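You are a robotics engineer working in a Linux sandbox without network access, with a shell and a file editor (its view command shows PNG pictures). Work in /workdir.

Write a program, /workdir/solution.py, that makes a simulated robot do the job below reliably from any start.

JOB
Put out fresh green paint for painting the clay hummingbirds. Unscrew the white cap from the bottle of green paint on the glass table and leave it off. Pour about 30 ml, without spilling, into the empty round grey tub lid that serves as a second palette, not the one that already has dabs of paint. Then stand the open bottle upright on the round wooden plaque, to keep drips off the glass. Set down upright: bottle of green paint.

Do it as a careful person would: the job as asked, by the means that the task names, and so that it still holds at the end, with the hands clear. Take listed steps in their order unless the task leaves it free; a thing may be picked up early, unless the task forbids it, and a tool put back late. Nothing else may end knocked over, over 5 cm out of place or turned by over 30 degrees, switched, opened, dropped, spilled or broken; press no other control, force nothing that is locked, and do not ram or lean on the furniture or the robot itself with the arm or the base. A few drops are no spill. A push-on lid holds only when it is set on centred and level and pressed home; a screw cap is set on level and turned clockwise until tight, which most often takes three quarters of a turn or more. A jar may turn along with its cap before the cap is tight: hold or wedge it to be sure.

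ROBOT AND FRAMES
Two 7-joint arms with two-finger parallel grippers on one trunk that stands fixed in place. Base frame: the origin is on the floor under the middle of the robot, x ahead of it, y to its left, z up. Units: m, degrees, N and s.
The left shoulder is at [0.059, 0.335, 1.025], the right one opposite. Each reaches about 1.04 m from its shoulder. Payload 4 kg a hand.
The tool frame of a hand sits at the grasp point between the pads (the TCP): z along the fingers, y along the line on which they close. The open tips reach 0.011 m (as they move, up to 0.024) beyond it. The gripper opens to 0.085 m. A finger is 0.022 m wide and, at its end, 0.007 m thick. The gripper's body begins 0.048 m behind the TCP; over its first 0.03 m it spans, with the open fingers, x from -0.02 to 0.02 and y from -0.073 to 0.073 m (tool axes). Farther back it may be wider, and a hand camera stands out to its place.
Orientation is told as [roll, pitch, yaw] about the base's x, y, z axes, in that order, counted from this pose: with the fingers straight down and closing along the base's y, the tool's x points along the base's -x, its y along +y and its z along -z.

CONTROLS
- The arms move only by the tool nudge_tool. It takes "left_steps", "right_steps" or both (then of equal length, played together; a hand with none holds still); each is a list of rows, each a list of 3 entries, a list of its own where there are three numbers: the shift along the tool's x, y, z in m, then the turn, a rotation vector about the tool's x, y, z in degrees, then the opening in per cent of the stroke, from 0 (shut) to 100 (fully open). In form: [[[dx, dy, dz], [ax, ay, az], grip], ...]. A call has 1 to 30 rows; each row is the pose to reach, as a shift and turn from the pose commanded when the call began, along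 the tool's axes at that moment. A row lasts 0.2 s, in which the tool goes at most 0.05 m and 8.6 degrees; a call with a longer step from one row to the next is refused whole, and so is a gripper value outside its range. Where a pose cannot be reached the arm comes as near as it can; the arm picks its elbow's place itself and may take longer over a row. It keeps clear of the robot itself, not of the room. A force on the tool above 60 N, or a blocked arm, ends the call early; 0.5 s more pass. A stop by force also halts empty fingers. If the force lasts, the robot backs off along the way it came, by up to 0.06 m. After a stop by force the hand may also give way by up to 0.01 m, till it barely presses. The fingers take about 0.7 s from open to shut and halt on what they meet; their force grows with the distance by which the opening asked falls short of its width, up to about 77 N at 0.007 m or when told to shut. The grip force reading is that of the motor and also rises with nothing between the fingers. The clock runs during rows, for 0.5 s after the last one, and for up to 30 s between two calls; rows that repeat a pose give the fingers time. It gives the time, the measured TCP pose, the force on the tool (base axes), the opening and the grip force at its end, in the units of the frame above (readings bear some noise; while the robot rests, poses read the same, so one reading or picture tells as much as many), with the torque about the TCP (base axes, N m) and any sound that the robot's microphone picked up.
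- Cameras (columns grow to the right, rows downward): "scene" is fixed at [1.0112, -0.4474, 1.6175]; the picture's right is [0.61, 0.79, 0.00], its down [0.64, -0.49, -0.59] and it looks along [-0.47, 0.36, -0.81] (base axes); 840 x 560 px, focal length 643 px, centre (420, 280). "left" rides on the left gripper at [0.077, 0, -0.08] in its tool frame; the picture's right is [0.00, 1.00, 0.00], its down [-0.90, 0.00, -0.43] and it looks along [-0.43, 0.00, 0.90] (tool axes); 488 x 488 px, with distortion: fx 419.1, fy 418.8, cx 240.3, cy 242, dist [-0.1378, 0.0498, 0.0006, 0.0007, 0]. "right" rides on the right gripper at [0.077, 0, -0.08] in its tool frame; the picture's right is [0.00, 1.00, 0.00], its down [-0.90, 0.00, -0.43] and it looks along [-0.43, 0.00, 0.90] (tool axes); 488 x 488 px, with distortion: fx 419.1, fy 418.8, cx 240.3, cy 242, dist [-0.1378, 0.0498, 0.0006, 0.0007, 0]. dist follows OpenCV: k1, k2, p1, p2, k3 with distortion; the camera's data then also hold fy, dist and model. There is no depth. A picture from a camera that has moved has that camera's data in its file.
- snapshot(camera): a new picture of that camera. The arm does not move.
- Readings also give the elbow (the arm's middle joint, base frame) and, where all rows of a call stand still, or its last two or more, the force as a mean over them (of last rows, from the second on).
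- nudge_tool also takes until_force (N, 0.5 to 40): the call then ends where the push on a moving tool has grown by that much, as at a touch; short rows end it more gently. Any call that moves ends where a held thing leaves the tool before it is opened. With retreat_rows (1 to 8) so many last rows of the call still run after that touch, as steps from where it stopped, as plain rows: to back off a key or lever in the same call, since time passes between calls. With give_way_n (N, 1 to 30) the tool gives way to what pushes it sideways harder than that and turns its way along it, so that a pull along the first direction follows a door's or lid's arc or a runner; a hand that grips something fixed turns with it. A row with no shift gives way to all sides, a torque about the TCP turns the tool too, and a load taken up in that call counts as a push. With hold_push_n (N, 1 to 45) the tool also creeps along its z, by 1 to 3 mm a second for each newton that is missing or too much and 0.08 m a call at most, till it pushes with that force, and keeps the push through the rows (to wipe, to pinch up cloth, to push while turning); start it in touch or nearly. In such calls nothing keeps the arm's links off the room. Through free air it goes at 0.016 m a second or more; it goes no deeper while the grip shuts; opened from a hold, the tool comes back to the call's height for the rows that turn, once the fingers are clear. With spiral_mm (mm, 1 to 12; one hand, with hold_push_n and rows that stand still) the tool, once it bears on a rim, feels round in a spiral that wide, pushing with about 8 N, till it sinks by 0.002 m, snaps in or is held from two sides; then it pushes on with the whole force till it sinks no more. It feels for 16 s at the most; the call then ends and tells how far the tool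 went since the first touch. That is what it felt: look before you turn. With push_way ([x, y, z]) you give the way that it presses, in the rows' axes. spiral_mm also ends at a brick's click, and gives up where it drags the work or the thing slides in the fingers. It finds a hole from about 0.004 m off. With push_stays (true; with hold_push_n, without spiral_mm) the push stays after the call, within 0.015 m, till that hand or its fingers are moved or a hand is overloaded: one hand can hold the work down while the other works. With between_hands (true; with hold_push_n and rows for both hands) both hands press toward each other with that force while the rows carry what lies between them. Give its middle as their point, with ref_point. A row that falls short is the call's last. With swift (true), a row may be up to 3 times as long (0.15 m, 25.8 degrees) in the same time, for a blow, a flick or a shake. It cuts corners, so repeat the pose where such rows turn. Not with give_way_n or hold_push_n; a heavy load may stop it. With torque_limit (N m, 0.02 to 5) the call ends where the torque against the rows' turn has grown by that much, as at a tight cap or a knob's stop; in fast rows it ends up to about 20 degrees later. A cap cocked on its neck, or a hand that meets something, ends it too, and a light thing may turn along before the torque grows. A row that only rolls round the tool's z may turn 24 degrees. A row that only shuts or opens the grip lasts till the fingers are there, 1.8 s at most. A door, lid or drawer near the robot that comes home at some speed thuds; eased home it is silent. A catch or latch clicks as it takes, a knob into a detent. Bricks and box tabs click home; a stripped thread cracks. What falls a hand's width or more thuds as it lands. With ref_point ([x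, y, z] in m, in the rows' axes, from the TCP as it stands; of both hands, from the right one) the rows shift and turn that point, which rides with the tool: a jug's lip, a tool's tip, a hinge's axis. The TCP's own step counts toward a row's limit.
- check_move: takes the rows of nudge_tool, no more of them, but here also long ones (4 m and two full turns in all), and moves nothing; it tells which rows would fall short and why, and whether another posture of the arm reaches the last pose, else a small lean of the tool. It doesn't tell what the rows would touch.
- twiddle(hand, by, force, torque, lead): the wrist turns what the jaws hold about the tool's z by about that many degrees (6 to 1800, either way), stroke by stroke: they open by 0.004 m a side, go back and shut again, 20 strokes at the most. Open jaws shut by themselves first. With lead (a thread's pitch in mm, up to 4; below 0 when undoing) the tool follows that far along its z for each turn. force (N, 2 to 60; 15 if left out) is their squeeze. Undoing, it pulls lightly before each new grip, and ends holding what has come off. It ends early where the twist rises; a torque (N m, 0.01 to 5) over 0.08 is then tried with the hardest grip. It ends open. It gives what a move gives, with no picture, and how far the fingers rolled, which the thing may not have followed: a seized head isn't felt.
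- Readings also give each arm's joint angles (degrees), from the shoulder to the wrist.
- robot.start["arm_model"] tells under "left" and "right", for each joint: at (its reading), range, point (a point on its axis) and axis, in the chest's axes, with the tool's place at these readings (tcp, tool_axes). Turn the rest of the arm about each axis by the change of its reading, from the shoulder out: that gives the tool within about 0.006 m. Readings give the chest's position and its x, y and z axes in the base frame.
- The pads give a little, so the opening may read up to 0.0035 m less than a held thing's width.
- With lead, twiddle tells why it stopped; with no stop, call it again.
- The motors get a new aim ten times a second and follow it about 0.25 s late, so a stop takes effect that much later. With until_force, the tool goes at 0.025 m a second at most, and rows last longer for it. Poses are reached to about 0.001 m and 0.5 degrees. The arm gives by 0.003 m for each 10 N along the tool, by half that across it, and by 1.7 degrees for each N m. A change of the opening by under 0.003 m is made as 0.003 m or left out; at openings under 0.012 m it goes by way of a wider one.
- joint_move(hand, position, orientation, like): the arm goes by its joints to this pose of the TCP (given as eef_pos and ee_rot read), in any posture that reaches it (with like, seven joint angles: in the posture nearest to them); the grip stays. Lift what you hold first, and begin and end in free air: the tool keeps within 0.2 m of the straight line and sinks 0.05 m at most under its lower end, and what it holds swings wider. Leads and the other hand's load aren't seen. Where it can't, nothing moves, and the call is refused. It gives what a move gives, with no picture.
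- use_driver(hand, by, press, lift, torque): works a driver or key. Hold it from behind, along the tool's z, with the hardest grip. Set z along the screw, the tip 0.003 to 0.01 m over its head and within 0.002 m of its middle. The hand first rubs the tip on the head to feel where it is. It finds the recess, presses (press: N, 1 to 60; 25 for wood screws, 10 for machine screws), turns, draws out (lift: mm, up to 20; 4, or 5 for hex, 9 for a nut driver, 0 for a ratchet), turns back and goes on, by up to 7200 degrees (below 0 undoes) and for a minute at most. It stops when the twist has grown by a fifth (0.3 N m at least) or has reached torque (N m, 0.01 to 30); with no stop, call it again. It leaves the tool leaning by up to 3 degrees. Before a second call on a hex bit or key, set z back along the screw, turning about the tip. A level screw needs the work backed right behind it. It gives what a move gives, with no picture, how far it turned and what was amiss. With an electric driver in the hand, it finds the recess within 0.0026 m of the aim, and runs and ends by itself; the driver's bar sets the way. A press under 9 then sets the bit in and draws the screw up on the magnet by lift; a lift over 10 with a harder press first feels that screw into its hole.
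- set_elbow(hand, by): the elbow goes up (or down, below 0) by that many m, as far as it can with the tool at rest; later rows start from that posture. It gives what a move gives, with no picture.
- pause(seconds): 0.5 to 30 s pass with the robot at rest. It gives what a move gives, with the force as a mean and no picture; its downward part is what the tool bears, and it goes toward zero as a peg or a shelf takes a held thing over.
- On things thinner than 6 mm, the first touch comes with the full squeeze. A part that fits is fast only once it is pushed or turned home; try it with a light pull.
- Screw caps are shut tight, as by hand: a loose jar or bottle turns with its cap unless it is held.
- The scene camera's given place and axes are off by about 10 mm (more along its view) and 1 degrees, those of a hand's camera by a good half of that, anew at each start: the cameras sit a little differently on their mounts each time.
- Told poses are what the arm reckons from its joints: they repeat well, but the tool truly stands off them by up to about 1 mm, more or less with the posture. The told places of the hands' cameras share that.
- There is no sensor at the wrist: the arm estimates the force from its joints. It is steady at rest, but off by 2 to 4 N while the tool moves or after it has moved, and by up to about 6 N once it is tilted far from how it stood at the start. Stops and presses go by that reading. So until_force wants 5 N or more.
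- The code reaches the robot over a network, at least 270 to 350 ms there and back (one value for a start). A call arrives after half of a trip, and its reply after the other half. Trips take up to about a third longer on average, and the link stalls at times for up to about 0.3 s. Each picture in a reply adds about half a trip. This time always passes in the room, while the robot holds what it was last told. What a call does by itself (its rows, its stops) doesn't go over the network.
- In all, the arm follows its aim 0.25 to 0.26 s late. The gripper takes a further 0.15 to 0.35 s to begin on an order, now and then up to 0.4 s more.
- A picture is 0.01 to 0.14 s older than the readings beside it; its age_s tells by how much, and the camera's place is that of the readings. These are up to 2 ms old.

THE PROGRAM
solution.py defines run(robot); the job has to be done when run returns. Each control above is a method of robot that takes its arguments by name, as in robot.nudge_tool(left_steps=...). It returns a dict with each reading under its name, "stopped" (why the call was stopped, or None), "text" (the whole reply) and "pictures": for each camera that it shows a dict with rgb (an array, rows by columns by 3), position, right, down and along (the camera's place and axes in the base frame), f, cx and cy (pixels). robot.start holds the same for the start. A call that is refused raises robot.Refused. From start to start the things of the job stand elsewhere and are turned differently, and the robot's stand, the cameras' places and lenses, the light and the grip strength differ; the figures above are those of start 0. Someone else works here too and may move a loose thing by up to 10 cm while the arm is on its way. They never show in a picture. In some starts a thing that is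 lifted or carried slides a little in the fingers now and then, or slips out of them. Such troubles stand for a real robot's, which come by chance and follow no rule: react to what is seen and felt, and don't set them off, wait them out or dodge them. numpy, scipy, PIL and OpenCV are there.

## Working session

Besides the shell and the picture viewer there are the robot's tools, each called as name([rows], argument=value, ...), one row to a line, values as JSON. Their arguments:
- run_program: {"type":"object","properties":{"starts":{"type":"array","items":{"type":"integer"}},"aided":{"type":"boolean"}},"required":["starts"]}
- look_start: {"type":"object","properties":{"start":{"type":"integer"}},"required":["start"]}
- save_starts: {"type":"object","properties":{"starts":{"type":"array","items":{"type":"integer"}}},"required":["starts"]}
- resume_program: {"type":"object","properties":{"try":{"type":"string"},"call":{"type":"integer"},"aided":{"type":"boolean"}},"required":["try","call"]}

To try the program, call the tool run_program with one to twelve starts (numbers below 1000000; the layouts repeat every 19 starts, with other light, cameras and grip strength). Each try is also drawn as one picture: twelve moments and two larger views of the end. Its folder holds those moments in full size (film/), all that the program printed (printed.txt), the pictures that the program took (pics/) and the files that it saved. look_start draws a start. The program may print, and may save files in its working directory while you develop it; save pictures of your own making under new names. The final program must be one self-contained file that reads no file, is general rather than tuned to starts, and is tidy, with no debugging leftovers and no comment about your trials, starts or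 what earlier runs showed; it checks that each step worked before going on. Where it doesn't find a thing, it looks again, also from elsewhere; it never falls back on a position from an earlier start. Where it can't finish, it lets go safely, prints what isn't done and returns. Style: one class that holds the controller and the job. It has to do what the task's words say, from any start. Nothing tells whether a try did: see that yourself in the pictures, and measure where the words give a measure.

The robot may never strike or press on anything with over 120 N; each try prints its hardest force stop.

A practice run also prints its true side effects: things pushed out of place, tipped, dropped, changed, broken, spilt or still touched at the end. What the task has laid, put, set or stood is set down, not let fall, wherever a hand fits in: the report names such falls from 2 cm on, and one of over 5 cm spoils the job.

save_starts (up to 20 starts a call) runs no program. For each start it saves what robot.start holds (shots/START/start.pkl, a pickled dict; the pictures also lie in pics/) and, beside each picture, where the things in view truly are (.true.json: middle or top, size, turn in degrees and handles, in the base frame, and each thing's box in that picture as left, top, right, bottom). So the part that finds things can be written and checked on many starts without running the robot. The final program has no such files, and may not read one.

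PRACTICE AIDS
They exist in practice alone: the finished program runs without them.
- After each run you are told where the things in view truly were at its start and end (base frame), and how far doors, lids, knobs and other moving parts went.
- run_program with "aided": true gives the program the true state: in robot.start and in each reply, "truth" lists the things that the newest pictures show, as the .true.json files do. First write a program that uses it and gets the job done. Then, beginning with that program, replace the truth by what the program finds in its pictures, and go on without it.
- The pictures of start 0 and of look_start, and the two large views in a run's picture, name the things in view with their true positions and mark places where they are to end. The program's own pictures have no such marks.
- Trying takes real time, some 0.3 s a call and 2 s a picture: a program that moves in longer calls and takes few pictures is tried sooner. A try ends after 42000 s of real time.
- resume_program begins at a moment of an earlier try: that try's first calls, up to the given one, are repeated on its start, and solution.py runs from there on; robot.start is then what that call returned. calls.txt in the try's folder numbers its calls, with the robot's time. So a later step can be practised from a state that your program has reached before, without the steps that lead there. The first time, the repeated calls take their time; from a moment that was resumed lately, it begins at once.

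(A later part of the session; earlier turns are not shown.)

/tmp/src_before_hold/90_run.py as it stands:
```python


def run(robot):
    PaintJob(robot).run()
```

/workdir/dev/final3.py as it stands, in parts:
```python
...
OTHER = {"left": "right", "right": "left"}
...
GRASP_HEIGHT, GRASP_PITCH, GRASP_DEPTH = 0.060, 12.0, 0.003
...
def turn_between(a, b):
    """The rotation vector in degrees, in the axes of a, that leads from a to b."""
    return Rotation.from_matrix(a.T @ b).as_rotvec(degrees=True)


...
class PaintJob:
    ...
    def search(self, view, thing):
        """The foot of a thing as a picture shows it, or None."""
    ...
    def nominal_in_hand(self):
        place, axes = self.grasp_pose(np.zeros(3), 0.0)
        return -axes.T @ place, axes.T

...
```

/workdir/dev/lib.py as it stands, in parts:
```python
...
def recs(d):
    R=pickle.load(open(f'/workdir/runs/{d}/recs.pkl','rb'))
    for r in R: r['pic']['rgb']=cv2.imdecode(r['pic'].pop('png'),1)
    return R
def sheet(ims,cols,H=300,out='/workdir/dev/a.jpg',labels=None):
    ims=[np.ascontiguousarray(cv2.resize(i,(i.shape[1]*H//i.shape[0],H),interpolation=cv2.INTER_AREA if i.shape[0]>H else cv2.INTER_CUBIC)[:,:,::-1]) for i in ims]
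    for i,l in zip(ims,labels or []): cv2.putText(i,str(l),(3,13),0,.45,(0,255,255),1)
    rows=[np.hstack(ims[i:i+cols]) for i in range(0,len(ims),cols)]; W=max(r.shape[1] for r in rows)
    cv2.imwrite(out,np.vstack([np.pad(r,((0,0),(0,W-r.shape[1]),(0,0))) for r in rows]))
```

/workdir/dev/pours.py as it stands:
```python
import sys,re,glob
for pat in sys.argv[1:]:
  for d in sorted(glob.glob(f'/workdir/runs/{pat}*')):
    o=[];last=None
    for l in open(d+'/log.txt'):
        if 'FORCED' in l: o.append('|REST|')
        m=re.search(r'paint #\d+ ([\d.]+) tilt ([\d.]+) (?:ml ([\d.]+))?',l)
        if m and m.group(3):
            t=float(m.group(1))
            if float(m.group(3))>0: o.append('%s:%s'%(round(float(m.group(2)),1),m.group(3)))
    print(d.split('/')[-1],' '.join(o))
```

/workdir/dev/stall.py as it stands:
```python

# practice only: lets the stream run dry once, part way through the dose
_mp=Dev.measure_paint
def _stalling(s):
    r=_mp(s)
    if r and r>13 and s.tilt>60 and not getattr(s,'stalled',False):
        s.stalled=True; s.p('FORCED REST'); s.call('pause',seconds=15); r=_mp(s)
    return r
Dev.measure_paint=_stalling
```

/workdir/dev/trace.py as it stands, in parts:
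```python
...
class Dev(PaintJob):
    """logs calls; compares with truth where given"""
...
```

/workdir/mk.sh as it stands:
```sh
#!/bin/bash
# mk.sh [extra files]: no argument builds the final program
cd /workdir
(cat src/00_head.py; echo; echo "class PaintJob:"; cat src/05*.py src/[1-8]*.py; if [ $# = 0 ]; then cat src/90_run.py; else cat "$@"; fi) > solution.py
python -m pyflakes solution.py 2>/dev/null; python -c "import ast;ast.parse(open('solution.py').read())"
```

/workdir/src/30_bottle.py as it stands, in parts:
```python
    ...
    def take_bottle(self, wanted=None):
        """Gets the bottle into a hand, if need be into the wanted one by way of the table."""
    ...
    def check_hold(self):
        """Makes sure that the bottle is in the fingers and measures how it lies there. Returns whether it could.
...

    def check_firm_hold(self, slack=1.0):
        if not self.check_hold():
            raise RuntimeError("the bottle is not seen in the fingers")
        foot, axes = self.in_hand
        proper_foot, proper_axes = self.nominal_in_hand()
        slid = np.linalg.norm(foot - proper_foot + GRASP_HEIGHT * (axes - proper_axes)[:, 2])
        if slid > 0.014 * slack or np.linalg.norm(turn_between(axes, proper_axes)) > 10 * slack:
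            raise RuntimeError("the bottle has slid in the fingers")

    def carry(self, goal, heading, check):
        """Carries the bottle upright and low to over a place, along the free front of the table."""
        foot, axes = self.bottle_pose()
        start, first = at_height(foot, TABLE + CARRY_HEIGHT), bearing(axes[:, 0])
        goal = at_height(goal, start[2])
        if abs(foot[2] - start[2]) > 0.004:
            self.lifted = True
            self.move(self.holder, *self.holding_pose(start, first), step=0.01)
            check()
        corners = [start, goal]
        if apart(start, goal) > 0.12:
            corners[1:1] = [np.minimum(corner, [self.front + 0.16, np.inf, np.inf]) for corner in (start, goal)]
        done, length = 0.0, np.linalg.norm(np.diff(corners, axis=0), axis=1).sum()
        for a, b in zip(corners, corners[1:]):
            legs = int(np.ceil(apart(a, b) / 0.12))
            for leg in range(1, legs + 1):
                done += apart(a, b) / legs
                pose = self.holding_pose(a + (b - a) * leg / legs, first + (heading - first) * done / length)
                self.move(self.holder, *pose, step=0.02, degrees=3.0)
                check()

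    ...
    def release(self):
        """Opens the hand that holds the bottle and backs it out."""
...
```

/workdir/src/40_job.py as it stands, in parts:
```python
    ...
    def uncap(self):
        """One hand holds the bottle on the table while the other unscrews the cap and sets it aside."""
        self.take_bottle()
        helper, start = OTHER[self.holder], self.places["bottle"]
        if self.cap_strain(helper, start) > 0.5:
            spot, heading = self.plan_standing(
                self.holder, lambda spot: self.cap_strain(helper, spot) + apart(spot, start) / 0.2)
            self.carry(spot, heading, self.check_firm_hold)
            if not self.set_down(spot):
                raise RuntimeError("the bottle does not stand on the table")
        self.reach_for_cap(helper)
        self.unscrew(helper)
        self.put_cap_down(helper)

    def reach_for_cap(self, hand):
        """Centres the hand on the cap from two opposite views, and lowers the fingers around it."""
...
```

run_program(starts=[120,72,77,112,113,103], aided=true)

```text
start 120: the program ran to its end; ended at 279 s after 126 calls; force stops 0; side effects: none; picture: runs/033_start120/film.png
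truly, at the start (base frame, m): bottle of green paint middle [0.805, -0.06, 0.801], turned -81.0 degrees; spare tub lid middle [0.804, 0.061, 0.745], turned -9.0 degrees; round wooden plaque middle [0.767, -0.296, 0.746], turned -8.0 degrees; bottle cap middle [0.805, -0.06, 0.857], turned -81.0 degrees
truly, at the end (base frame, m): bottle of green paint middle [0.767, -0.297, 0.813], turned -106.0 degrees; spare tub lid middle [0.804, 0.061, 0.745], turned -9.0 degrees; round wooden plaque middle [0.767, -0.296, 0.746], turned -8.0 degrees; bottle cap middle [0.958, -0.18, 0.857], turned -100.0 degrees; bottle cap middle [0.955, -0.245, 0.857], turned -80.0 degrees; bottle of orange paint middle [0.958, -0.18, 0.801], turned -100.0 degrees; bottle of yellow paint middle [0.955, -0.245, 0.801], turned -80.0 degrees; bottle cap middle [1.012, -0.235, 0.857], turned -70.0 degrees; bottle of blue paint middle [1.012, -0.235, 0.801], turned -70.0 degrees; turntable plate middle [1.02, -0.43, 0.787], turned to -0.0 degrees (shut 0.0, open 360.0); painting turntable middle [1.02, -0.43, 0.76], turned 0.0 degrees; used-up paint tub middle [0.95, -0.555, 0.755], turned 20.0 degrees; wooden stirring stick middle [0.968, 0.239, 0.814], turned 8.0 degrees
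truly, parts that move: turntable plate turns from 0 (shut) to 360 (open) degrees: -0 at the start, -0 to -0 on the way, -0 at the end; ink pad lid turns from 0 (shut) to 180 (open) degrees: -0 at the start, -0 to -0 on the way, -0 at the end
Done. About 33 ml of paint are in the lid.

start 72: the program ran to its end; ended at 274 s after 127 calls; force stops 0; side effects: none; picture: runs/033_start72/film.png
truly, at the start (base frame, m): bottle of green paint middle [0.846, -0.095, 0.801], turned 171.0 degrees; spare tub lid middle [0.792, 0.241, 0.745], turned 179.0 degrees; round wooden plaque middle [0.801, -0.277, 0.746], turned -88.0 degrees; bottle cap middle [0.846, -0.095, 0.857], turned 171.0 degrees
truly, at the end (base frame, m): bottle of green paint middle [0.803, -0.275, 0.813], turned 169.0 degrees; spare tub lid middle [0.792, 0.241, 0.745], turned 179.0 degrees; round wooden plaque middle [0.801, -0.277, 0.746], turned -88.0 degrees; bottle cap middle [0.958, -0.13, 0.857], turned -100.0 degrees; bottle cap middle [0.955, -0.195, 0.857], turned -80.0 degrees; bottle of yellow paint middle [0.955, -0.195, 0.801], turned -80.0 degrees; bottle of orange paint middle [0.958, -0.13, 0.801], turned -100.0 degrees; bottle cap middle [1.012, -0.185, 0.857], turned -70.0 degrees; bottle of blue paint middle [1.012, -0.185, 0.801], turned -70.0 degrees; turntable plate middle [1.02, -0.38, 0.787], turned to -0.0 degrees (shut 0.0, open 360.0); used-up paint tub middle [0.95, -0.505, 0.755], turned 20.0 degrees; painting turntable middle [1.02, -0.38, 0.76], turned 0.0 degrees
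truly, parts that move: turntable plate turns from 0 (shut) to 360 (open) degrees: -0 at the start, -0 to -0 on the way, -0 at the end; ink pad lid turns from 0 (shut) to 180 (open) degrees: -0 at the start, -0 to -0 on the way, -0 at the end
Done. About 28 ml of paint are in the lid.

start 77: the program ran to its end; ended at 275 s after 128 calls; force stops 0; side effects: none; picture: runs/033_start77/film.png
truly, at the start (base frame, m): bottle of green paint middle [0.731, -0.215, 0.801], turned -50.0 degrees; spare tub lid middle [0.902, 0.04, 0.745], turned -168.0 degrees; round wooden plaque middle [0.742, -0.367, 0.746], turned 3.0 degrees; bottle cap middle [0.731, -0.215, 0.857], turned -50.0 degrees
truly, at the end (base frame, m): bottle of green paint middle [0.74, -0.366, 0.813], turned -27.0 degrees; spare tub lid middle [0.902, 0.04, 0.745], turned -168.0 degrees; round wooden plaque middle [0.742, -0.367, 0.746], turned 3.0 degrees; bottle cap middle [0.958, -0.23, 0.857], turned -100.0 degrees; bottle cap middle [0.955, -0.295, 0.857], turned -80.0 degrees; bottle of yellow paint middle [0.955, -0.295, 0.801], turned -80.0 degrees; bottle of orange paint middle [0.958, -0.23, 0.801], turned -100.0 degrees; bottle cap middle [1.012, -0.285, 0.857], turned -70.0 degrees; bottle of blue paint middle [1.012, -0.285, 0.801], turned -70.0 degrees; turntable plate middle [1.02, -0.48, 0.787], turned to -0.0 degrees (shut 0.0, open 360.0); used-up paint tub middle [0.95, -0.605, 0.755], turned 20.0 degrees; painting turntable middle [1.02, -0.48, 0.76], turned 0.0 degrees
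truly, parts that move: turntable plate turns from 0 (shut) to 360 (open) degrees: -0 at the start, -0 to -0 on the way, -0 at the end; ink pad lid turns from 0 (shut) to 180 (open) degrees: -0 at the start, -0 to -0 on the way, -0 at the end
Done. About 25 ml of paint are in the lid.

start 112: the program ran to its end; ended at 296 s after 139 calls; force stops 0; side effects: none; picture: runs/033_start112/film.png
truly, at the start (base frame, m): bottle of green paint middle [0.658, -0.22, 0.801], turned -65.0 degrees; spare tub lid middle [0.674, -0.032, 0.745], turned -66.0 degrees; round wooden plaque middle [0.689, -0.36, 0.746], turned -82.0 degrees; bottle cap middle [0.658, -0.22, 0.857], turned -65.0 degrees; bottle cap middle [0.905, -0.295, 0.857], turned -80.0 degrees
truly, at the end (base frame, m): bottle of green paint middle [0.688, -0.359, 0.813], turned -78.0 degrees; spare tub lid middle [0.674, -0.032, 0.745], turned -66.0 degrees; round wooden plaque middle [0.689, -0.36, 0.746], turned -82.0 degrees; bottle cap middle [0.905, -0.295, 0.857], turned -80.0 degrees; bottle of yellow paint middle [0.905, -0.295, 0.801], turned -80.0 degrees; bottle cap middle [0.908, -0.23, 0.857], turned -100.0 degrees; bottle of orange paint middle [0.908, -0.23, 0.801], turned -100.0 degrees; bottle cap middle [0.962, -0.285, 0.857], turned -70.0 degrees; turntable plate middle [0.97, -0.48, 0.787], turned to -0.0 degrees (shut 0.0, open 360.0); used-up paint tub middle [0.9, -0.605, 0.755], turned 20.0 degrees; bottle of blue paint middle [0.962, -0.285, 0.801], turned -70.0 degrees; painting turntable middle [0.97, -0.48, 0.76], turned 0.0 degrees
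truly, parts that move: turntable plate turns from 0 (shut) to 360 (open) degrees: -0 at the start, -0 to -0 on the way, -0 at the end
Done. About 29 ml of paint are in the lid.

start 113: the program ran to its end; ended at 272 s after 122 calls; force stops 0; side effects: none; picture: runs/033_start113/film.png
truly, at the start (base frame, m): bottle of green paint middle [0.675, 0.122, 0.801], turned 82.0 degrees; spare tub lid middle [0.765, 0.289, 0.745], turned 8.0 degrees; round wooden plaque middle [0.656, -0.345, 0.746], turned 48.0 degrees; bottle cap middle [0.675, 0.122, 0.857], turned 82.0 degrees; bottle cap middle [0.908, -0.18, 0.857], turned -100.0 degrees; bottle cap middle [0.905, -0.245, 0.857], turned -80.0 degrees
truly, at the end (base frame, m): bottle of green paint middle [0.655, -0.344, 0.813], turned 82.0 degrees; spare tub lid middle [0.765, 0.289, 0.745], turned 8.0 degrees; round wooden plaque middle [0.656, -0.345, 0.746], turned 48.0 degrees; bottle cap middle [0.905, -0.245, 0.857], turned -80.0 degrees; bottle of yellow paint middle [0.905, -0.245, 0.801], turned -80.0 degrees; bottle cap middle [0.908, -0.18, 0.857], turned -100.0 degrees; used-up paint tub middle [0.9, -0.555, 0.755], turned 20.0 degrees; turntable plate middle [0.97, -0.43, 0.787], turned to -0.0 degrees (shut 0.0, open 360.0); bottle of orange paint middle [0.908, -0.18, 0.801], turned -100.0 degrees; bottle cap middle [0.962, -0.235, 0.857], turned -70.0 degrees; painting turntable middle [0.97, -0.43, 0.76], turned 0.0 degrees
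truly, parts that move: turntable plate turns from 0 (shut) to 360 (open) degrees: -0 at the start, -0 to -0 on the way, -0 at the end
Done. About 25 ml of paint are in the lid.

start 103: the program ran to its end; ended at 278 s after 125 calls; force stops 0; side effects: none; picture: runs/033_start103/film.png
truly, at the start (base frame, m): bottle of green paint middle [0.729, -0.008, 0.801], turned -114.0 degrees; spare tub lid middle [0.78, 0.309, 0.745], turned -56.0 degrees; round wooden plaque middle [0.803, -0.107, 0.746], turned 175.0 degrees; bottle cap middle [0.729, -0.008, 0.857], turned -114.0 degrees; bottle cap middle [0.905, -0.245, 0.857], turned -80.0 degrees
truly, at the end (base frame, m): bottle of green paint middle [0.803, -0.106, 0.813], turned -123.0 degrees; spare tub lid middle [0.78, 0.309, 0.745], turned -56.0 degrees; round wooden plaque middle [0.803, -0.107, 0.746], turned 175.0 degrees; bottle cap middle [0.908, -0.18, 0.857], turned -100.0 degrees; bottle cap middle [0.905, -0.245, 0.857], turned -80.0 degrees; bottle of orange paint middle [0.908, -0.18, 0.801], turned -100.0 degrees; bottle of yellow paint middle [0.905, -0.245, 0.801], turned -80.0 degrees; bottle cap middle [0.962, -0.235, 0.857], turned -70.0 degrees; wooden stirring stick middle [0.918, 0.239, 0.814], turned 8.0 degrees; bottle cap middle [0.652, 0.23, 0.749], turned -156.0 degrees; brush jar middle [0.93, 0.23, 0.797], turned 0.0 degrees; bottle of blue paint middle [0.962, -0.235, 0.801], turned -70.0 degrees; bare clay hummingbird middle [1.023, 0.13, 0.764], turned -160.0 degrees; pot lid middle [0.925, 0.38, 0.787], turned -90.0 degrees; pot of red paint middle [0.925, 0.38, 0.765], turned -90.0 degrees; turntable plate middle [0.97, -0.43, 0.787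], turned to -0.0 degrees (shut 0.0, open 360.0)
truly, parts that move: turntable plate turns from 0 (shut) to 360 (open) degrees: -0 at the start, -0 to -0 on the way, -0 at the end
Done. About 34 ml of paint are in the lid.
```

```bash
cd /workdir; ./mk.sh; python dev/pours.py 033; for r in runs/033*; do echo $r; grep -h "EXC" $r/log.txt | sort | uniq -c; python - <<EOF
import re
e=[(abs(float(m.group(1))-float(m.group(2))),l.strip()[:150]) for l in open('$r/log.txt') for m in [re.search(r'hold #.* tilt ([\d.]+) ([\d.]+)',l)] if m]
print('  worst lean error %.1f'%max(e)[0],max(e)[1])
EOF
done
```

```text
033_start103 93.0:7.0 93.4:18.8 |REST| 93.4:34.2 45.0:33.7
033_start112 87.0:0.1 45.0:2.0 86.0:2.0 87.2:2.0 88.4:1.9 45.0:1.8 87.9:1.8 89.1:5.3 90.3:10.0 91.2:14.5 |REST| 91.2:26.8 45.0:29.5
033_start113 90.0:0.6 91.2:4.4 92.4:8.5 93.6:13.6 |REST| 93.6:25.3 45.0:25.3
033_start120 96.0:6.2 96.6:16.9 |REST| 96.6:31.9 45.0:33.3
033_start72 87.0:2.4 88.2:8.0 88.9:13.0 89.8:18.1 |REST| 89.8:28.8 45.0:27.8
033_start77 87.0:1.9 88.2:8.0 88.7:13.9 |REST| 88.7:25.6 45.0:25.4
runs/033_start103
  worst lean error 0.7 hold #20 150.2 op 0.0417 slid [-1.6, 0.7, -1.0] lean [-0.0, 0.3, 0.0] [0.73] err [0.4, -2.3, -0.3] tilt 0.3 1
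runs/033_start112
  worst lean error 1.0 hold #9 41.7 op 0.0417 slid [-0.5, -0.5, 1.5] lean [0.0, -1.0, 0.0] [0.58] err [2.7, 3.0, -0.7] tilt 0.0 1
runs/033_start113
  worst lean error 0.7 hold #14 138.8 op 0.0428 slid [-0.5, 2.6, 0.9] lean [-0.0, 0.3, 0.0] [0.69] err [-0.1, -1.4, -0.1] tilt 0.7 0
runs/033_start120
  worst lean error 0.5 hold #54 251.9 op 0.0424 slid [-0.6, -0.9, 0.3] lean [0.0, -0.5, -0.0] [0.64] err [-0.3, 0.4, -0.3] tilt 0.5 0
runs/033_start72
  worst lean error 0.8 hold #52 242.2 op 0.0416 slid [-2.7, -1.6, 2.3] lean [-0.0, -1.0, -0.0] [0.56] err [-1.2, -0.9, -0.0] tilt 0.2 1
runs/033_start77
  worst lean error 0.9 hold #23 151.2 op 0.0415 slid [-2.5, -0.3, -0.3] lean [-0.0, 0.6, 0.0] [0.71] err [2.6, -0.4, -1.4] tilt 0.1 1
```

```bash
cd /workdir; sed -i 's/r>13/r>3.5/' dev/stall.py; ./mk.sh dev/trace.py dev/stall.py
```

```text
(no output)
```

run_program(starts=[120,72,77,113,103,97], aided=true)

```text
start 120: the program ran to its end; ended at 338 s after 157 calls; force stops 0; side effects: none; picture: runs/034_start120/film.png
truly, at the start (base frame, m): bottle of green paint middle [0.805, -0.06, 0.801], turned -81.0 degrees; spare tub lid middle [0.804, 0.061, 0.745], turned -9.0 degrees; round wooden plaque middle [0.767, -0.296, 0.746], turned -8.0 degrees; bottle cap middle [0.805, -0.06, 0.857], turned -81.0 degrees
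truly, at the end (base frame, m): bottle of green paint middle [0.766, -0.296, 0.813], turned -112.0 degrees; spare tub lid middle [0.804, 0.061, 0.745], turned -9.0 degrees; round wooden plaque middle [0.767, -0.296, 0.746], turned -8.0 degrees; bottle cap middle [0.958, -0.18, 0.857], turned -100.0 degrees; bottle cap middle [0.955, -0.245, 0.857], turned -80.0 degrees; bottle of orange paint middle [0.958, -0.18, 0.801], turned -100.0 degrees; bottle of yellow paint middle [0.955, -0.245, 0.801], turned -80.0 degrees; bottle cap middle [1.012, -0.235, 0.857], turned -70.0 degrees; bottle of blue paint middle [1.012, -0.235, 0.801], turned -70.0 degrees; turntable plate middle [1.02, -0.43, 0.787], turned to -0.0 degrees (shut 0.0, open 360.0); painting turntable middle [1.02, -0.43, 0.76], turned 0.0 degrees; used-up paint tub middle [0.95, -0.555, 0.755], turned 20.0 degrees; wooden stirring stick middle [0.968, 0.239, 0.814], turned 8.0 degrees
truly, parts that move: turntable plate turns from 0 (shut) to 360 (open) degrees: -0 at the start, -0 to -0 on the way, -0 at the end; ink pad lid turns from 0 (shut) to 180 (open) degrees: -0 at the start, -0 to -0 on the way, -0 at the end
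Done. About 32 ml of paint are in the lid.

start 72: the program ran to its end; ended at 324 s after 149 calls; force stops 0; side effects: none; picture: runs/034_start72/film.png
truly, at the start (base frame, m): bottle of green paint middle [0.846, -0.095, 0.801], turned 171.0 degrees; spare tub lid middle [0.792, 0.241, 0.745], turned 179.0 degrees; round wooden plaque middle [0.801, -0.277, 0.746], turned -88.0 degrees; bottle cap middle [0.846, -0.095, 0.857], turned 171.0 degrees
truly, at the end (base frame, m): bottle of green paint middle [0.802, -0.274, 0.813], turned 170.0 degrees; spare tub lid middle [0.792, 0.241, 0.745], turned 179.0 degrees; round wooden plaque middle [0.801, -0.277, 0.746], turned -88.0 degrees; bottle cap middle [0.958, -0.13, 0.857], turned -100.0 degrees; bottle cap middle [0.955, -0.195, 0.857], turned -80.0 degrees; bottle of yellow paint middle [0.955, -0.195, 0.801], turned -80.0 degrees; bottle of orange paint middle [0.958, -0.13, 0.801], turned -100.0 degrees; bottle cap middle [1.012, -0.185, 0.857], turned -70.0 degrees; bottle of blue paint middle [1.012, -0.185, 0.801], turned -70.0 degrees; turntable plate middle [1.02, -0.38, 0.787], turned to -0.0 degrees (shut 0.0, open 360.0); used-up paint tub middle [0.95, -0.505, 0.755], turned 20.0 degrees; painting turntable middle [1.02, -0.38, 0.76], turned 0.0 degrees
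truly, parts that move: turntable plate turns from 0 (shut) to 360 (open) degrees: -0 at the start, -0 to -0 on the way, -0 at the end; ink pad lid turns from 0 (shut) to 180 (open) degrees: -0 at the start, -0 to -0 on the way, -0 at the end
Done. About 32 ml of paint are in the lid.

start 77: the program ran to its end; ended at 308 s after 142 calls; force stops 0; side effects: none; picture: runs/034_start77/film.png
truly, at the start (base frame, m): bottle of green paint middle [0.731, -0.215, 0.801], turned -50.0 degrees; spare tub lid middle [0.902, 0.04, 0.745], turned -168.0 degrees; round wooden plaque middle [0.742, -0.367, 0.746], turned 3.0 degrees; bottle cap middle [0.731, -0.215, 0.857], turned -50.0 degrees
truly, at the end (base frame, m): bottle of green paint middle [0.739, -0.366, 0.813], turned -27.0 degrees; spare tub lid middle [0.902, 0.04, 0.745], turned -168.0 degrees; round wooden plaque middle [0.742, -0.367, 0.746], turned 3.0 degrees; bottle cap middle [0.958, -0.23, 0.857], turned -100.0 degrees; bottle cap middle [0.955, -0.295, 0.857], turned -80.0 degrees; bottle of yellow paint middle [0.955, -0.295, 0.801], turned -80.0 degrees; bottle of orange paint middle [0.958, -0.23, 0.801], turned -100.0 degrees; bottle cap middle [1.012, -0.285, 0.857], turned -70.0 degrees; bottle of blue paint middle [1.012, -0.285, 0.801], turned -70.0 degrees; turntable plate middle [1.02, -0.48, 0.787], turned to -0.0 degrees (shut 0.0, open 360.0); used-up paint tub middle [0.95, -0.605, 0.755], turned 20.0 degrees; painting turntable middle [1.02, -0.48, 0.76], turned 0.0 degrees
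truly, parts that move: turntable plate turns from 0 (shut) to 360 (open) degrees: -0 at the start, -0 to -0 on the way, -0 at the end; ink pad lid turns from 0 (shut) to 180 (open) degrees: -0 at the start, -0 to -0 on the way, -0 at the end
Done. About 33 ml of paint are in the lid.

start 113: the program ran to its end; ended at 269 s after 119 calls; force stops 0; side effects: none; picture: runs/034_start113/film.png
truly, at the start (base frame, m): bottle of green paint middle [0.675, 0.122, 0.801], turned 82.0 degrees; spare tub lid middle [0.765, 0.289, 0.745], turned 8.0 degrees; round wooden plaque middle [0.656, -0.345, 0.746], turned 48.0 degrees; bottle cap middle [0.675, 0.122, 0.857], turned 82.0 degrees; bottle cap middle [0.908, -0.18, 0.857], turned -100.0 degrees; bottle cap middle [0.905, -0.245, 0.857], turned -80.0 degrees
truly, at the end (base frame, m): bottle of green paint middle [0.655, -0.343, 0.813], turned 79.0 degrees; spare tub lid middle [0.765, 0.289, 0.745], turned 8.0 degrees; round wooden plaque middle [0.656, -0.345, 0.746], turned 48.0 degrees; bottle cap middle [0.905, -0.245, 0.857], turned -80.0 degrees; bottle of yellow paint middle [0.905, -0.245, 0.801], turned -80.0 degrees; bottle cap middle [0.908, -0.18, 0.857], turned -100.0 degrees; used-up paint tub middle [0.9, -0.555, 0.755], turned 20.0 degrees; bottle of orange paint middle [0.908, -0.18, 0.801], turned -100.0 degrees; turntable plate middle [0.97, -0.43, 0.787], turned to -0.0 degrees (shut 0.0, open 360.0); bottle cap middle [0.962, -0.235, 0.857], turned -70.0 degrees; painting turntable middle [0.97, -0.43, 0.76], turned 0.0 degrees
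truly, parts that move: turntable plate turns from 0 (shut) to 360 (open) degrees: -0 at the start, -0 to -0 on the way, -0 at the end
Done. About 28 ml of paint are in the lid.

start 103: the program ran to its end; ended at 301 s after 136 calls; force stops 0; side effects: none; picture: runs/034_start103/film.png
truly, at the start (base frame, m): bottle of green paint middle [0.729, -0.008, 0.801], turned -114.0 degrees; spare tub lid middle [0.78, 0.309, 0.745], turned -56.0 degrees; round wooden plaque middle [0.803, -0.107, 0.746], turned 175.0 degrees; bottle cap middle [0.729, -0.008, 0.857], turned -114.0 degrees; bottle cap middle [0.905, -0.245, 0.857], turned -80.0 degrees
truly, at the end (base frame, m): bottle of green paint middle [0.801, -0.106, 0.813], turned -123.0 degrees; spare tub lid middle [0.78, 0.309, 0.745], turned -56.0 degrees; round wooden plaque middle [0.803, -0.107, 0.746], turned 175.0 degrees; bottle cap middle [0.908, -0.18, 0.857], turned -100.0 degrees; bottle cap middle [0.905, -0.245, 0.857], turned -80.0 degrees; bottle of orange paint middle [0.908, -0.18, 0.801], turned -100.0 degrees; bottle of yellow paint middle [0.905, -0.245, 0.801], turned -80.0 degrees; bottle cap middle [0.962, -0.235, 0.857], turned -70.0 degrees; wooden stirring stick middle [0.918, 0.239, 0.814], turned 8.0 degrees; bottle cap middle [0.652, 0.23, 0.749], turned -157.0 degrees; bottle of blue paint middle [0.962, -0.235, 0.801], turned -70.0 degrees; brush jar middle [0.93, 0.23, 0.797], turned 0.0 degrees; bare clay hummingbird middle [1.023, 0.13, 0.764], turned -160.0 degrees; pot lid middle [0.925, 0.38, 0.787], turned -90.0 degrees; pot of red paint middle [0.925, 0.38, 0.765], turned -90.0 degrees; turntable plate middle [0.97, -0.43, 0.787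], turned to -0.0 degrees (shut 0.0, open 360.0)
truly, parts that move: turntable plate turns from 0 (shut) to 360 (open) degrees: -0 at the start, -0 to -0 on the way, -0 at the end
Done. About 30 ml of paint are in the lid.

start 97: the program ran to its end; ended at 462 s after 179 calls; force stops 0; side effects: none; picture: runs/034_start97/film.png
truly, at the start (base frame, m): bottle of green paint middle [0.691, -0.131, 0.801], turned 73.0 degrees; spare tub lid middle [0.797, 0.203, 0.745], turned -165.0 degrees; round wooden plaque middle [0.794, -0.351, 0.746], turned 90.0 degrees; bottle cap middle [0.691, -0.131, 0.857], turned 73.0 degrees
truly, at the end (base frame, m): bottle of green paint middle [0.793, -0.349, 0.813], turned 74.0 degrees; spare tub lid middle [0.797, 0.203, 0.745], turned -165.0 degrees; round wooden plaque middle [0.794, -0.351, 0.746], turned 90.0 degrees; bottle cap middle [0.958, -0.18, 0.857], turned -100.0 degrees; bottle cap middle [0.955, -0.245, 0.857], turned -80.0 degrees; bottle of orange paint middle [0.958, -0.18, 0.801], turned -100.0 degrees; bottle of yellow paint middle [0.955, -0.245, 0.801], turned -80.0 degrees; bottle cap middle [1.012, -0.235, 0.857], turned -70.0 degrees; bottle of blue paint middle [1.012, -0.235, 0.801], turned -70.0 degrees; turntable plate middle [1.02, -0.43, 0.787], turned to -0.0 degrees (shut 0.0, open 360.0); used-up paint tub middle [0.95, -0.555, 0.755], turned 20.0 degrees; painting turntable middle [1.02, -0.43, 0.76], turned 0.0 degrees
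truly, parts that move: turntable plate turns from 0 (shut) to 360 (open) degrees: -0 at the start, -0 to -0 on the way, -0 at the end; ink pad lid turns from 0 (shut) to 180 (open) degrees: -0 at the start, -0 to -0 on the way, -0 at the end
Setback in taking the cap off: the cap does not come off its thread.
Done. About 30 ml of paint are in the lid.
```

```bash
cd /workdir; ./mk.sh; python dev/pours.py 034; for r in runs/034*; do echo $r; grep -h "EXC" $r/log.txt | sort | uniq -c; python - <<EOF
import re
e=[(abs(float(m.group(1))-float(m.group(2))),l.strip()[:150]) for l in open('$r/log.txt') for m in [re.search(r'hold #.* tilt ([\d.]+) ([\d.]+)',l)] if m]
print('  worst lean error %.1f'%max(e)[0],max(e)[1])
EOF
done
```

```text
034_start103 90.0:2.8 91.2:9.8 |REST| 91.2:21.0 45.0:20.8 91.2:20.5 92.2:20.9 93.1:24.0 93.5:27.1 45.0:29.6
034_start113 93.0:2.8 94.2:11.8 |REST| 94.2:28.0 45.0:28.0
034_start120 90.0:0.1 45.0:1.2 89.0:1.1 90.2:1.1 91.4:3.4 92.6:6.6 |REST| 92.6:14.9 93.8:15.0 95.0:14.8 45.0:14.0 93.6:14.1 94.8:15.4 96.0:19.4 97.0:24.4 97.1:27.0 97.4:29.5 45.0:31.5
034_start72 45.0:0.3 86.0:0.6 87.2:4.9 |REST| 87.2:16.5 88.4:16.4 89.6:16.4 45.0:15.6 88.1:15.7 89.3:16.7 90.5:20.2 91.4:25.6 91.4:29.3 45.0:32.3
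034_start77 87.0:1.8 88.2:7.8 |REST| 88.2:23.2 45.0:24.3 88.2:24.2 88.8:24.2 89.4:23.6 90.0:25.8 90.4:27.9 45.0:33.2
034_start97 90.0:3.3 91.2:9.3 |REST| 91.2:22.9 45.0:22.6 91.2:22.8 91.9:22.1 92.7:22.4 93.5:25.9 93.9:28.2 45.0:29.5
runs/034_start103
  worst lean error 0.9 hold #61 290.5 op 0.0417 slid [-8.1, 0.7, -7.6] lean [0.0, -7.0, -0.0] [0.63] err [0.3, -1.3, -0.5] tilt 0.1 1
runs/034_start113
  worst lean error 1.3 hold #8 49.2 op 0.0428 slid [0.5, 1.0, 0.8] lean [0.0, -0.9, -0.0] [0.49, 0.49, 0.0, 0.49, 0.53] err [-0.7, -0.0, -0.4] tilt 1.3 0
runs/034_start120
  worst lean error 0.6 hold #71 307.1 op 0.0416 slid [-7.8, -0.3, -6.5] lean [0.0, -5.5, -0.0] [0.59] err [-0.5, 0.5, -0.4] tilt 0.4 1
runs/034_start72
  worst lean error 1.0 hold #21 149.6 op 0.0416 slid [-5.8, -0.9, 1.6] lean [-0.0, -2.1, 0.0] [0.58] err [-1.1, -0.3, -1.3] tilt 3.0 4
runs/034_start77
  worst lean error 0.9 hold #22 149.7 op 0.0415 slid [-1.6, 0.6, -0.9] lean [0.0, 1.0, 0.0] [0.69] err [2.3, -0.4, -1.1] tilt 0.1 1
runs/034_start97
      1     EXC RuntimeError('the cap does not come off its thread')
      1   EXC RuntimeError('the cap does not come off its thread')
  worst lean error 2.2 hold #12 55.8 op 0.0415 slid [-8.4, -1.0, -1.8] lean [0.0, -8.0, -0.0] [0.55] err [2.5, 2.5, -0.2] tilt 5.2 3
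```

```bash
cd /workdir; awk '/> uncap/{f=1} /> pour/{f=0} f' runs/034_start97/log.txt | cut -c1-220; grep -n twiddle runs/034_start97/calls.txt; cd dev; python - <<'EOF'
from v import *
R=recs('034_start97'); I=[i for i,r in enumerate(R) if r['tag']=='reach_for_cap' or (r['tag']=='check_hold' and 11<i<15)][:9]
for i in I: print(i,R[i]['tag'],R[i]['cam'],R[i]['T']['bottle'],R[i]['places']['bottle'].round(4),R[i]['state']['left_eef_pos'])
sheet([R[i]['pic']['rgb'] for i in I],4,400,labels=I)
EOF
```

```text
> uncap 22.2 call 4
  > approach 22.2 call 4 right
    sight #2 right bottle True [0.6965, -0.1275, 0.74] moved 2.6 err [5.5, 3.5] [(0.36, 0.71), (0.36, 0.7)]
    sight #3 right bottle True [0.6961, -0.1269, 0.74] moved 0.7 err [5.1, 4.1] [(0.52, 0.74), (0.52, 0.74)]
    sight #4 right bottle True [0.6947, -0.1266, 0.74] moved 1.4 err [3.7, 4.4] [(0.47, 0.78), (0.46, 0.78)]
    sight #5 right bottle True [0.6937, -0.1265, 0.74] moved 1.0 err [2.7, 4.5] [(0.51, 0.82), (0.51, 0.81)]
    sight #6 right bottle True [0.6933, -0.1263, 0.74] moved 0.4 err [2.3, 4.7] [(0.49, 0.72), (0.48, 0.71)]
  > close_on_bottle 40.4 call 15 right
    sight #7 right bottle True [0.6936, -0.1257, 0.74] moved 1.2 err [1.6, 1.3] [(0.35, 0.64), (0.35, 0.64)]
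    hold #8 43.1 op 0.0415 slid [-0.6, -1.1, 0.5] lean [0.0, 0.1, 0.0] [0.57] err [1.8, 1.4, -0.5] tilt 0.3 0
  > carry 43.1 call 18 [0.713, 0.13, 0.74] 25.222
    hold #9 46.3 op 0.0415 slid [-1.5, -1.3, -0.1] lean [-0.0, -0.3, 0.0] [0.46, 0.46, 0.46, 0.46, 0.48] err [0.9, 1.5, 0.3] tilt 0.1 0
    hold #10 49.5 op 0.0415 slid [-1.6, -1.2, -0.2] lean [0.0, -0.4, 0.0] [0.48, 0.47, 0.47, 0.47, 0.47] err [1.2, 2.0, -0.1] tilt 0.4 1
    hold #11 52.7 op 0.0415 slid [-6.0, -0.8, -2.4] lean [0.0, -2.9, 0.0] [0.47, 0.48, 0.47, 0.47, 0.48] err [0.7, 1.5, -0.6] tilt 2.3 3
    hold #12 55.8 op 0.0415 slid [-8.4, -1.0, -1.8] lean [0.0, -8.0, -0.0] [0.55] err [2.5, 2.5, -0.2] tilt 5.2 3
  > set_down 55.8 call 26 [0.713, 0.13, 0.74]
    STOP nudge_tool 61.2 stopped in row 11 (right hand): the force on the tool changed by as much as was asked; the commanded pose now lies on the row's line, as far along as the tool got
    touch right 0.0005 [1.3, 0.9, 0.4]
    hold #13 61.2 op 0.0415 slid [-8.9, -1.4, -1.4] lean [0.0, -7.6, -0.0] [0.52] err [3.0, 2.3, -0.6] tilt 0.0 2
  > reach_for_cap 61.2 call 29 left
    sight #14 left bottle True [0.7133, 0.1323, 0.74] moved 1.1 err [3.3, 4.3] [(0.23, 0.48), (0.23, 0.47)]
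    sight #15 left bottle True [0.7112, 0.1302, 0.74] moved 2.9 err [1.2, 2.2] [(0.3, 0.45), (0.3, 0.45)]
    sight #16 right bottle True [0.7114, 0.1302, 0.74] moved 0.1 err [1.4, 2.2] [(0.25, 0.62), (0.25, 0.61)]
  > unscrew 85.0 call 38 left
    STOP twiddle 183.5 the grip shut on nothing
    STOP twiddle 185.8 the jaws are shut, and hold nothing
    EXC RuntimeError('the cap does not come off its thread')
  EXC RuntimeError('the cap does not come off its thread')
> let_go 185.8 call 41
  > release 190.0 call 43
> uncap 196.2 call 46
  > approach 196.2 call 46 right
    sight #17 right bottle True [0.7114, 0.13, 0.74] moved 0.2 err [1.4, 6.0] [(0.39, 0.71), (0.39, 0.7)]
    sight #18 right bottle True [0.7114, 0.1299, 0.74] moved 0.1 err [1.4, 5.9] [(0.39, 0.68), (0.39, 0.67)]
    sight #19 right bottle True [0.7114, 0.1299, 0.74] moved 0.1 err [1.4, 5.9] [(0.45, 0.75), (0.44, 0.75)]
    sight #20 right bottle True [0.7114, 0.1298, 0.74] moved 0.1 err [1.4, 5.8] [(0.4, 0.64), (0.4, 0.63)]
    sight #21 right bottle True [0.7113, 0.1298, 0.74] moved 0.1 err [1.3, 5.8] [(0.38, 0.58), (0.36, 0.59)]
  > close_on_bottle 222.0 call 59 right
    sight #22 right bottle True [0.7101, 0.1325, 0.74] moved 2.9 err [1.1, 3.5] [(0.31, 0.51), (0.31, 0.51)]
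    hold #23 224.6 op 0.0415 slid [-1.4, -3.8, 0.4] lean [-0.0, -0.3, -0.0] [0.47, 0.47, 0.0, 0.44, 0.46] err [1.6, 4.6, -1.1] tilt 0.6 0
  > carry 224.6 call 62 [0.713, 0.13, 0.74] 25.222
    hold #24 228.0 op 0.0415 slid [-3.3, -3.0, 0.1] lean [0.0, -1.3, -0.0] [0.4, 0.45, 0.4, 0.41, 0.41] err [1.5, 4.3, -0.9] tilt 0.9 1
    hold #25 230.4 op 0.0415 slid [-2.9, -3.5, 0.2] lean [0.0, -1.4, -0.0] [0.48, 0.46, 0.0, 0.45, 0.46] err [2.1, 4.2, -1.7] tilt 0.5 0
  > set_down 230.4 call 66 [0.713, 0.13, 0.74]
    STOP nudge_tool 235.7 stopped in row 10 (right hand): the force on the tool changed by as much as was asked; the commanded pose now lies on the row's line, as far along as the tool got
    touch right -0.0015 [2.9, 0.8, -0.5]
    hold #26 235.7 op 0.0415 slid [-2.3, -3.0, -0.3] lean [-0.0, -1.3, -0.0] [0.45, 0.45, 0.45, 0.44, 0.45] err [1.5, 3.3, -1.3] tilt 0.1 0
  > reach_for_cap 235.7 call 69 left
    sight #27 left bottle True [0.7112, 0.1276, 0.74] moved 3.5 err [-0.8, 1.6] [(0.37, 0.6), (0.36, 0.6)]
    sight #28 left bottle True [0.711, 0.1275, 0.74] moved 0.3 err [-1.0, 1.5] [(0.46, 0.57), (0.46, 0.57)]
    sight #29 right bottle True [0.7111, 0.1281, 0.74] moved 0.6 err [-0.9, 2.1] [(0.3, 0.52), (0.3, 0.52)]
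  > unscrew 259.9 call 78 left
    STOP twiddle 268.9 it has come off its thread and is still held
  > put_cap_down 271.4 call 81 left
    STOP nudge_tool 280.2 stopped in row 12 (left hand): the force on the tool changed by as much as was asked; the commanded pose now lies on the row's line, as far along as the tool got
    touch left -0.0008 [-1.7, 0.5, 1.7]
39:39 155.3 s twiddle
40:40 183.5 s twiddle
41:41 185.8 s twiddle
79:79 268.9 s twiddle
12 check_hold right {'name': 'bottle of green paint', 'centre': [0.711, 0.127, 0.823], 'size': [0.046, 0.046, 0.123], 'yaw': 100.0, 'tilt': 3, 'foot_top_z': [0.76, 0.886]} [ 0.6936 -0.1257  0.74  ] [0.51, 0.2201, 1.1323]
13 check_hold right {'name': 'bottle of green paint', 'centre': [0.71, 0.129, 0.802], 'size': [0.046, 0.046, 0.123], 'yaw': 100.0, 'tilt': 2, 'foot_top_z': [0.74, 0.865]} [ 0.6936 -0.1257  0.74  ] [0.51, 0.22, 1.1323]
14 reach_for_cap left {'name': 'bottle of green paint', 'centre': [0.71, 0.128, 0.802], 'size': [0.046, 0.046, 0.123], 'yaw': 100.0, 'tilt': 3, 'foot_top_z': [0.739, 0.865]} [0.713  0.1313 0.74  ] [0.7129, 0.1306, 0.9121]
15 reach_for_cap left {'name': 'bottle of green paint', 'centre': [0.71, 0.128, 0.802], 'size': [0.046, 0.046, 0.123], 'yaw': 100.0, 'tilt': 3, 'foot_top_z': [0.739, 0.865]} [0.7133 0.1323 0.74  ] [0.7138, 0.1327, 0.9128]
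16 reach_for_cap right {'name': 'bottle of green paint', 'centre': [0.71, 0.128, 0.802], 'size': [0.046, 0.046, 0.123], 'yaw': 100.0, 'tilt': 3, 'foot_top_z': [0.739, 0.865]} [0.7112 0.1302 0.74  ] [0.7106, 0.1298, 0.911]
27 reach_for_cap left {'name': 'bottle of green paint', 'centre': [0.712, 0.126, 0.802], 'size': [0.046, 0.046, 0.123], 'yaw': 100.0, 'tilt': 0, 'foot_top_z': [0.74, 0.863]} [0.7135 0.1303 0.74  ] [0.7146, 0.1301, 0.9131]
28 reach_for_cap left {'name': 'bottle of green paint', 'centre': [0.712, 0.126, 0.802], 'size': [0.046, 0.046, 0.123], 'yaw': 100.0, 'tilt': 0, 'foot_top_z': [0.74, 0.863]} [0.7112 0.1276 0.74  ] [0.711, 0.1275, 0.912]
29 reach_for_cap right {'name': 'bottle of green paint', 'centre': [0.712, 0.126, 0.802], 'size': [0.046, 0.046, 0.123], 'yaw': 100.0, 'tilt': 0, 'foot_top_z': [0.74, 0.863]} [0.711  0.1275 0.74  ] [0.7112, 0.128, 0.912]
```

View /workdir/dev/a.jpg

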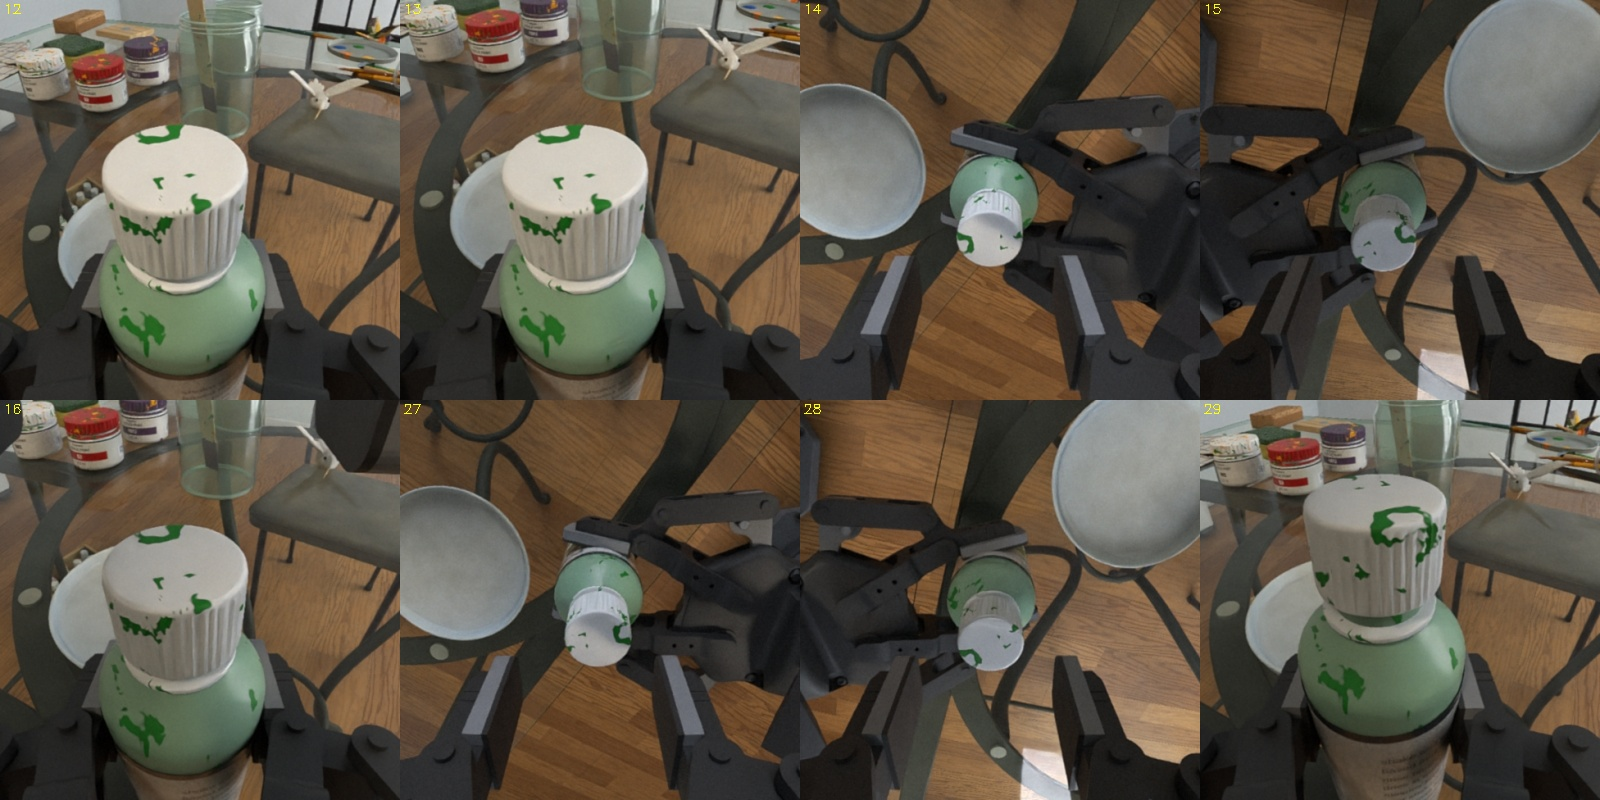

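```bash
cd /workdir; python - <<'EOF'
p='src/30_bottle.py'; s=open(p).read()
a=s.index('    def check_firm_hold('); b=s.index('    def carry(')
s=s[:a]+'''    def slide(self):
        """How far the bottle has shifted or turned in the fingers, as a share of what a firm hold allows."""
        foot, axes = self.in_hand
        proper_foot, proper_axes = self.nominal_in_hand()
        shift = np.linalg.norm(foot - proper_foot + GRASP_HEIGHT * (axes - proper_axes)[:, 2])
        return max(shift / 0.014, np.linalg.norm(turn_between(axes, proper_axes)) / 10)

    def check_firm_hold(self, slack=1.0):
        if not self.check_hold():
            raise RuntimeError("the bottle is not seen in the fingers")
        if self.slide() > slack:
            raise RuntimeError("the bottle has slid in the fingers")

'''+s[b:]
open(p,'w').write(s)
p='src/40_job.py'; s=open(p).read()
old='''                raise RuntimeError("the bottle does not stand on the table")
        self.reach_for_cap(helper)
'''
new='''                raise RuntimeError("the bottle does not stand on the table")
            if self.slide() > 0.45:  # a fresh grip lets it stand quite upright
                self.release()
                self.take_bottle(OTHER[helper])
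        self.reach_for_cap(helper)
'''
assert old in s; open(p,'w').write(s.replace(old,new))
EOF
cat > dev/regrip.py <<'EOF'

# practice only: asks for the fresh grip before unscrewing
import sys
_sl=Dev.slide
Dev.slide=lambda s: 0.5 if sys._getframe(1).f_code.co_name=='uncap' else _sl(s)
EOF
./mk.sh dev/trace.py dev/regrip.py
```

```text
(no output)
```

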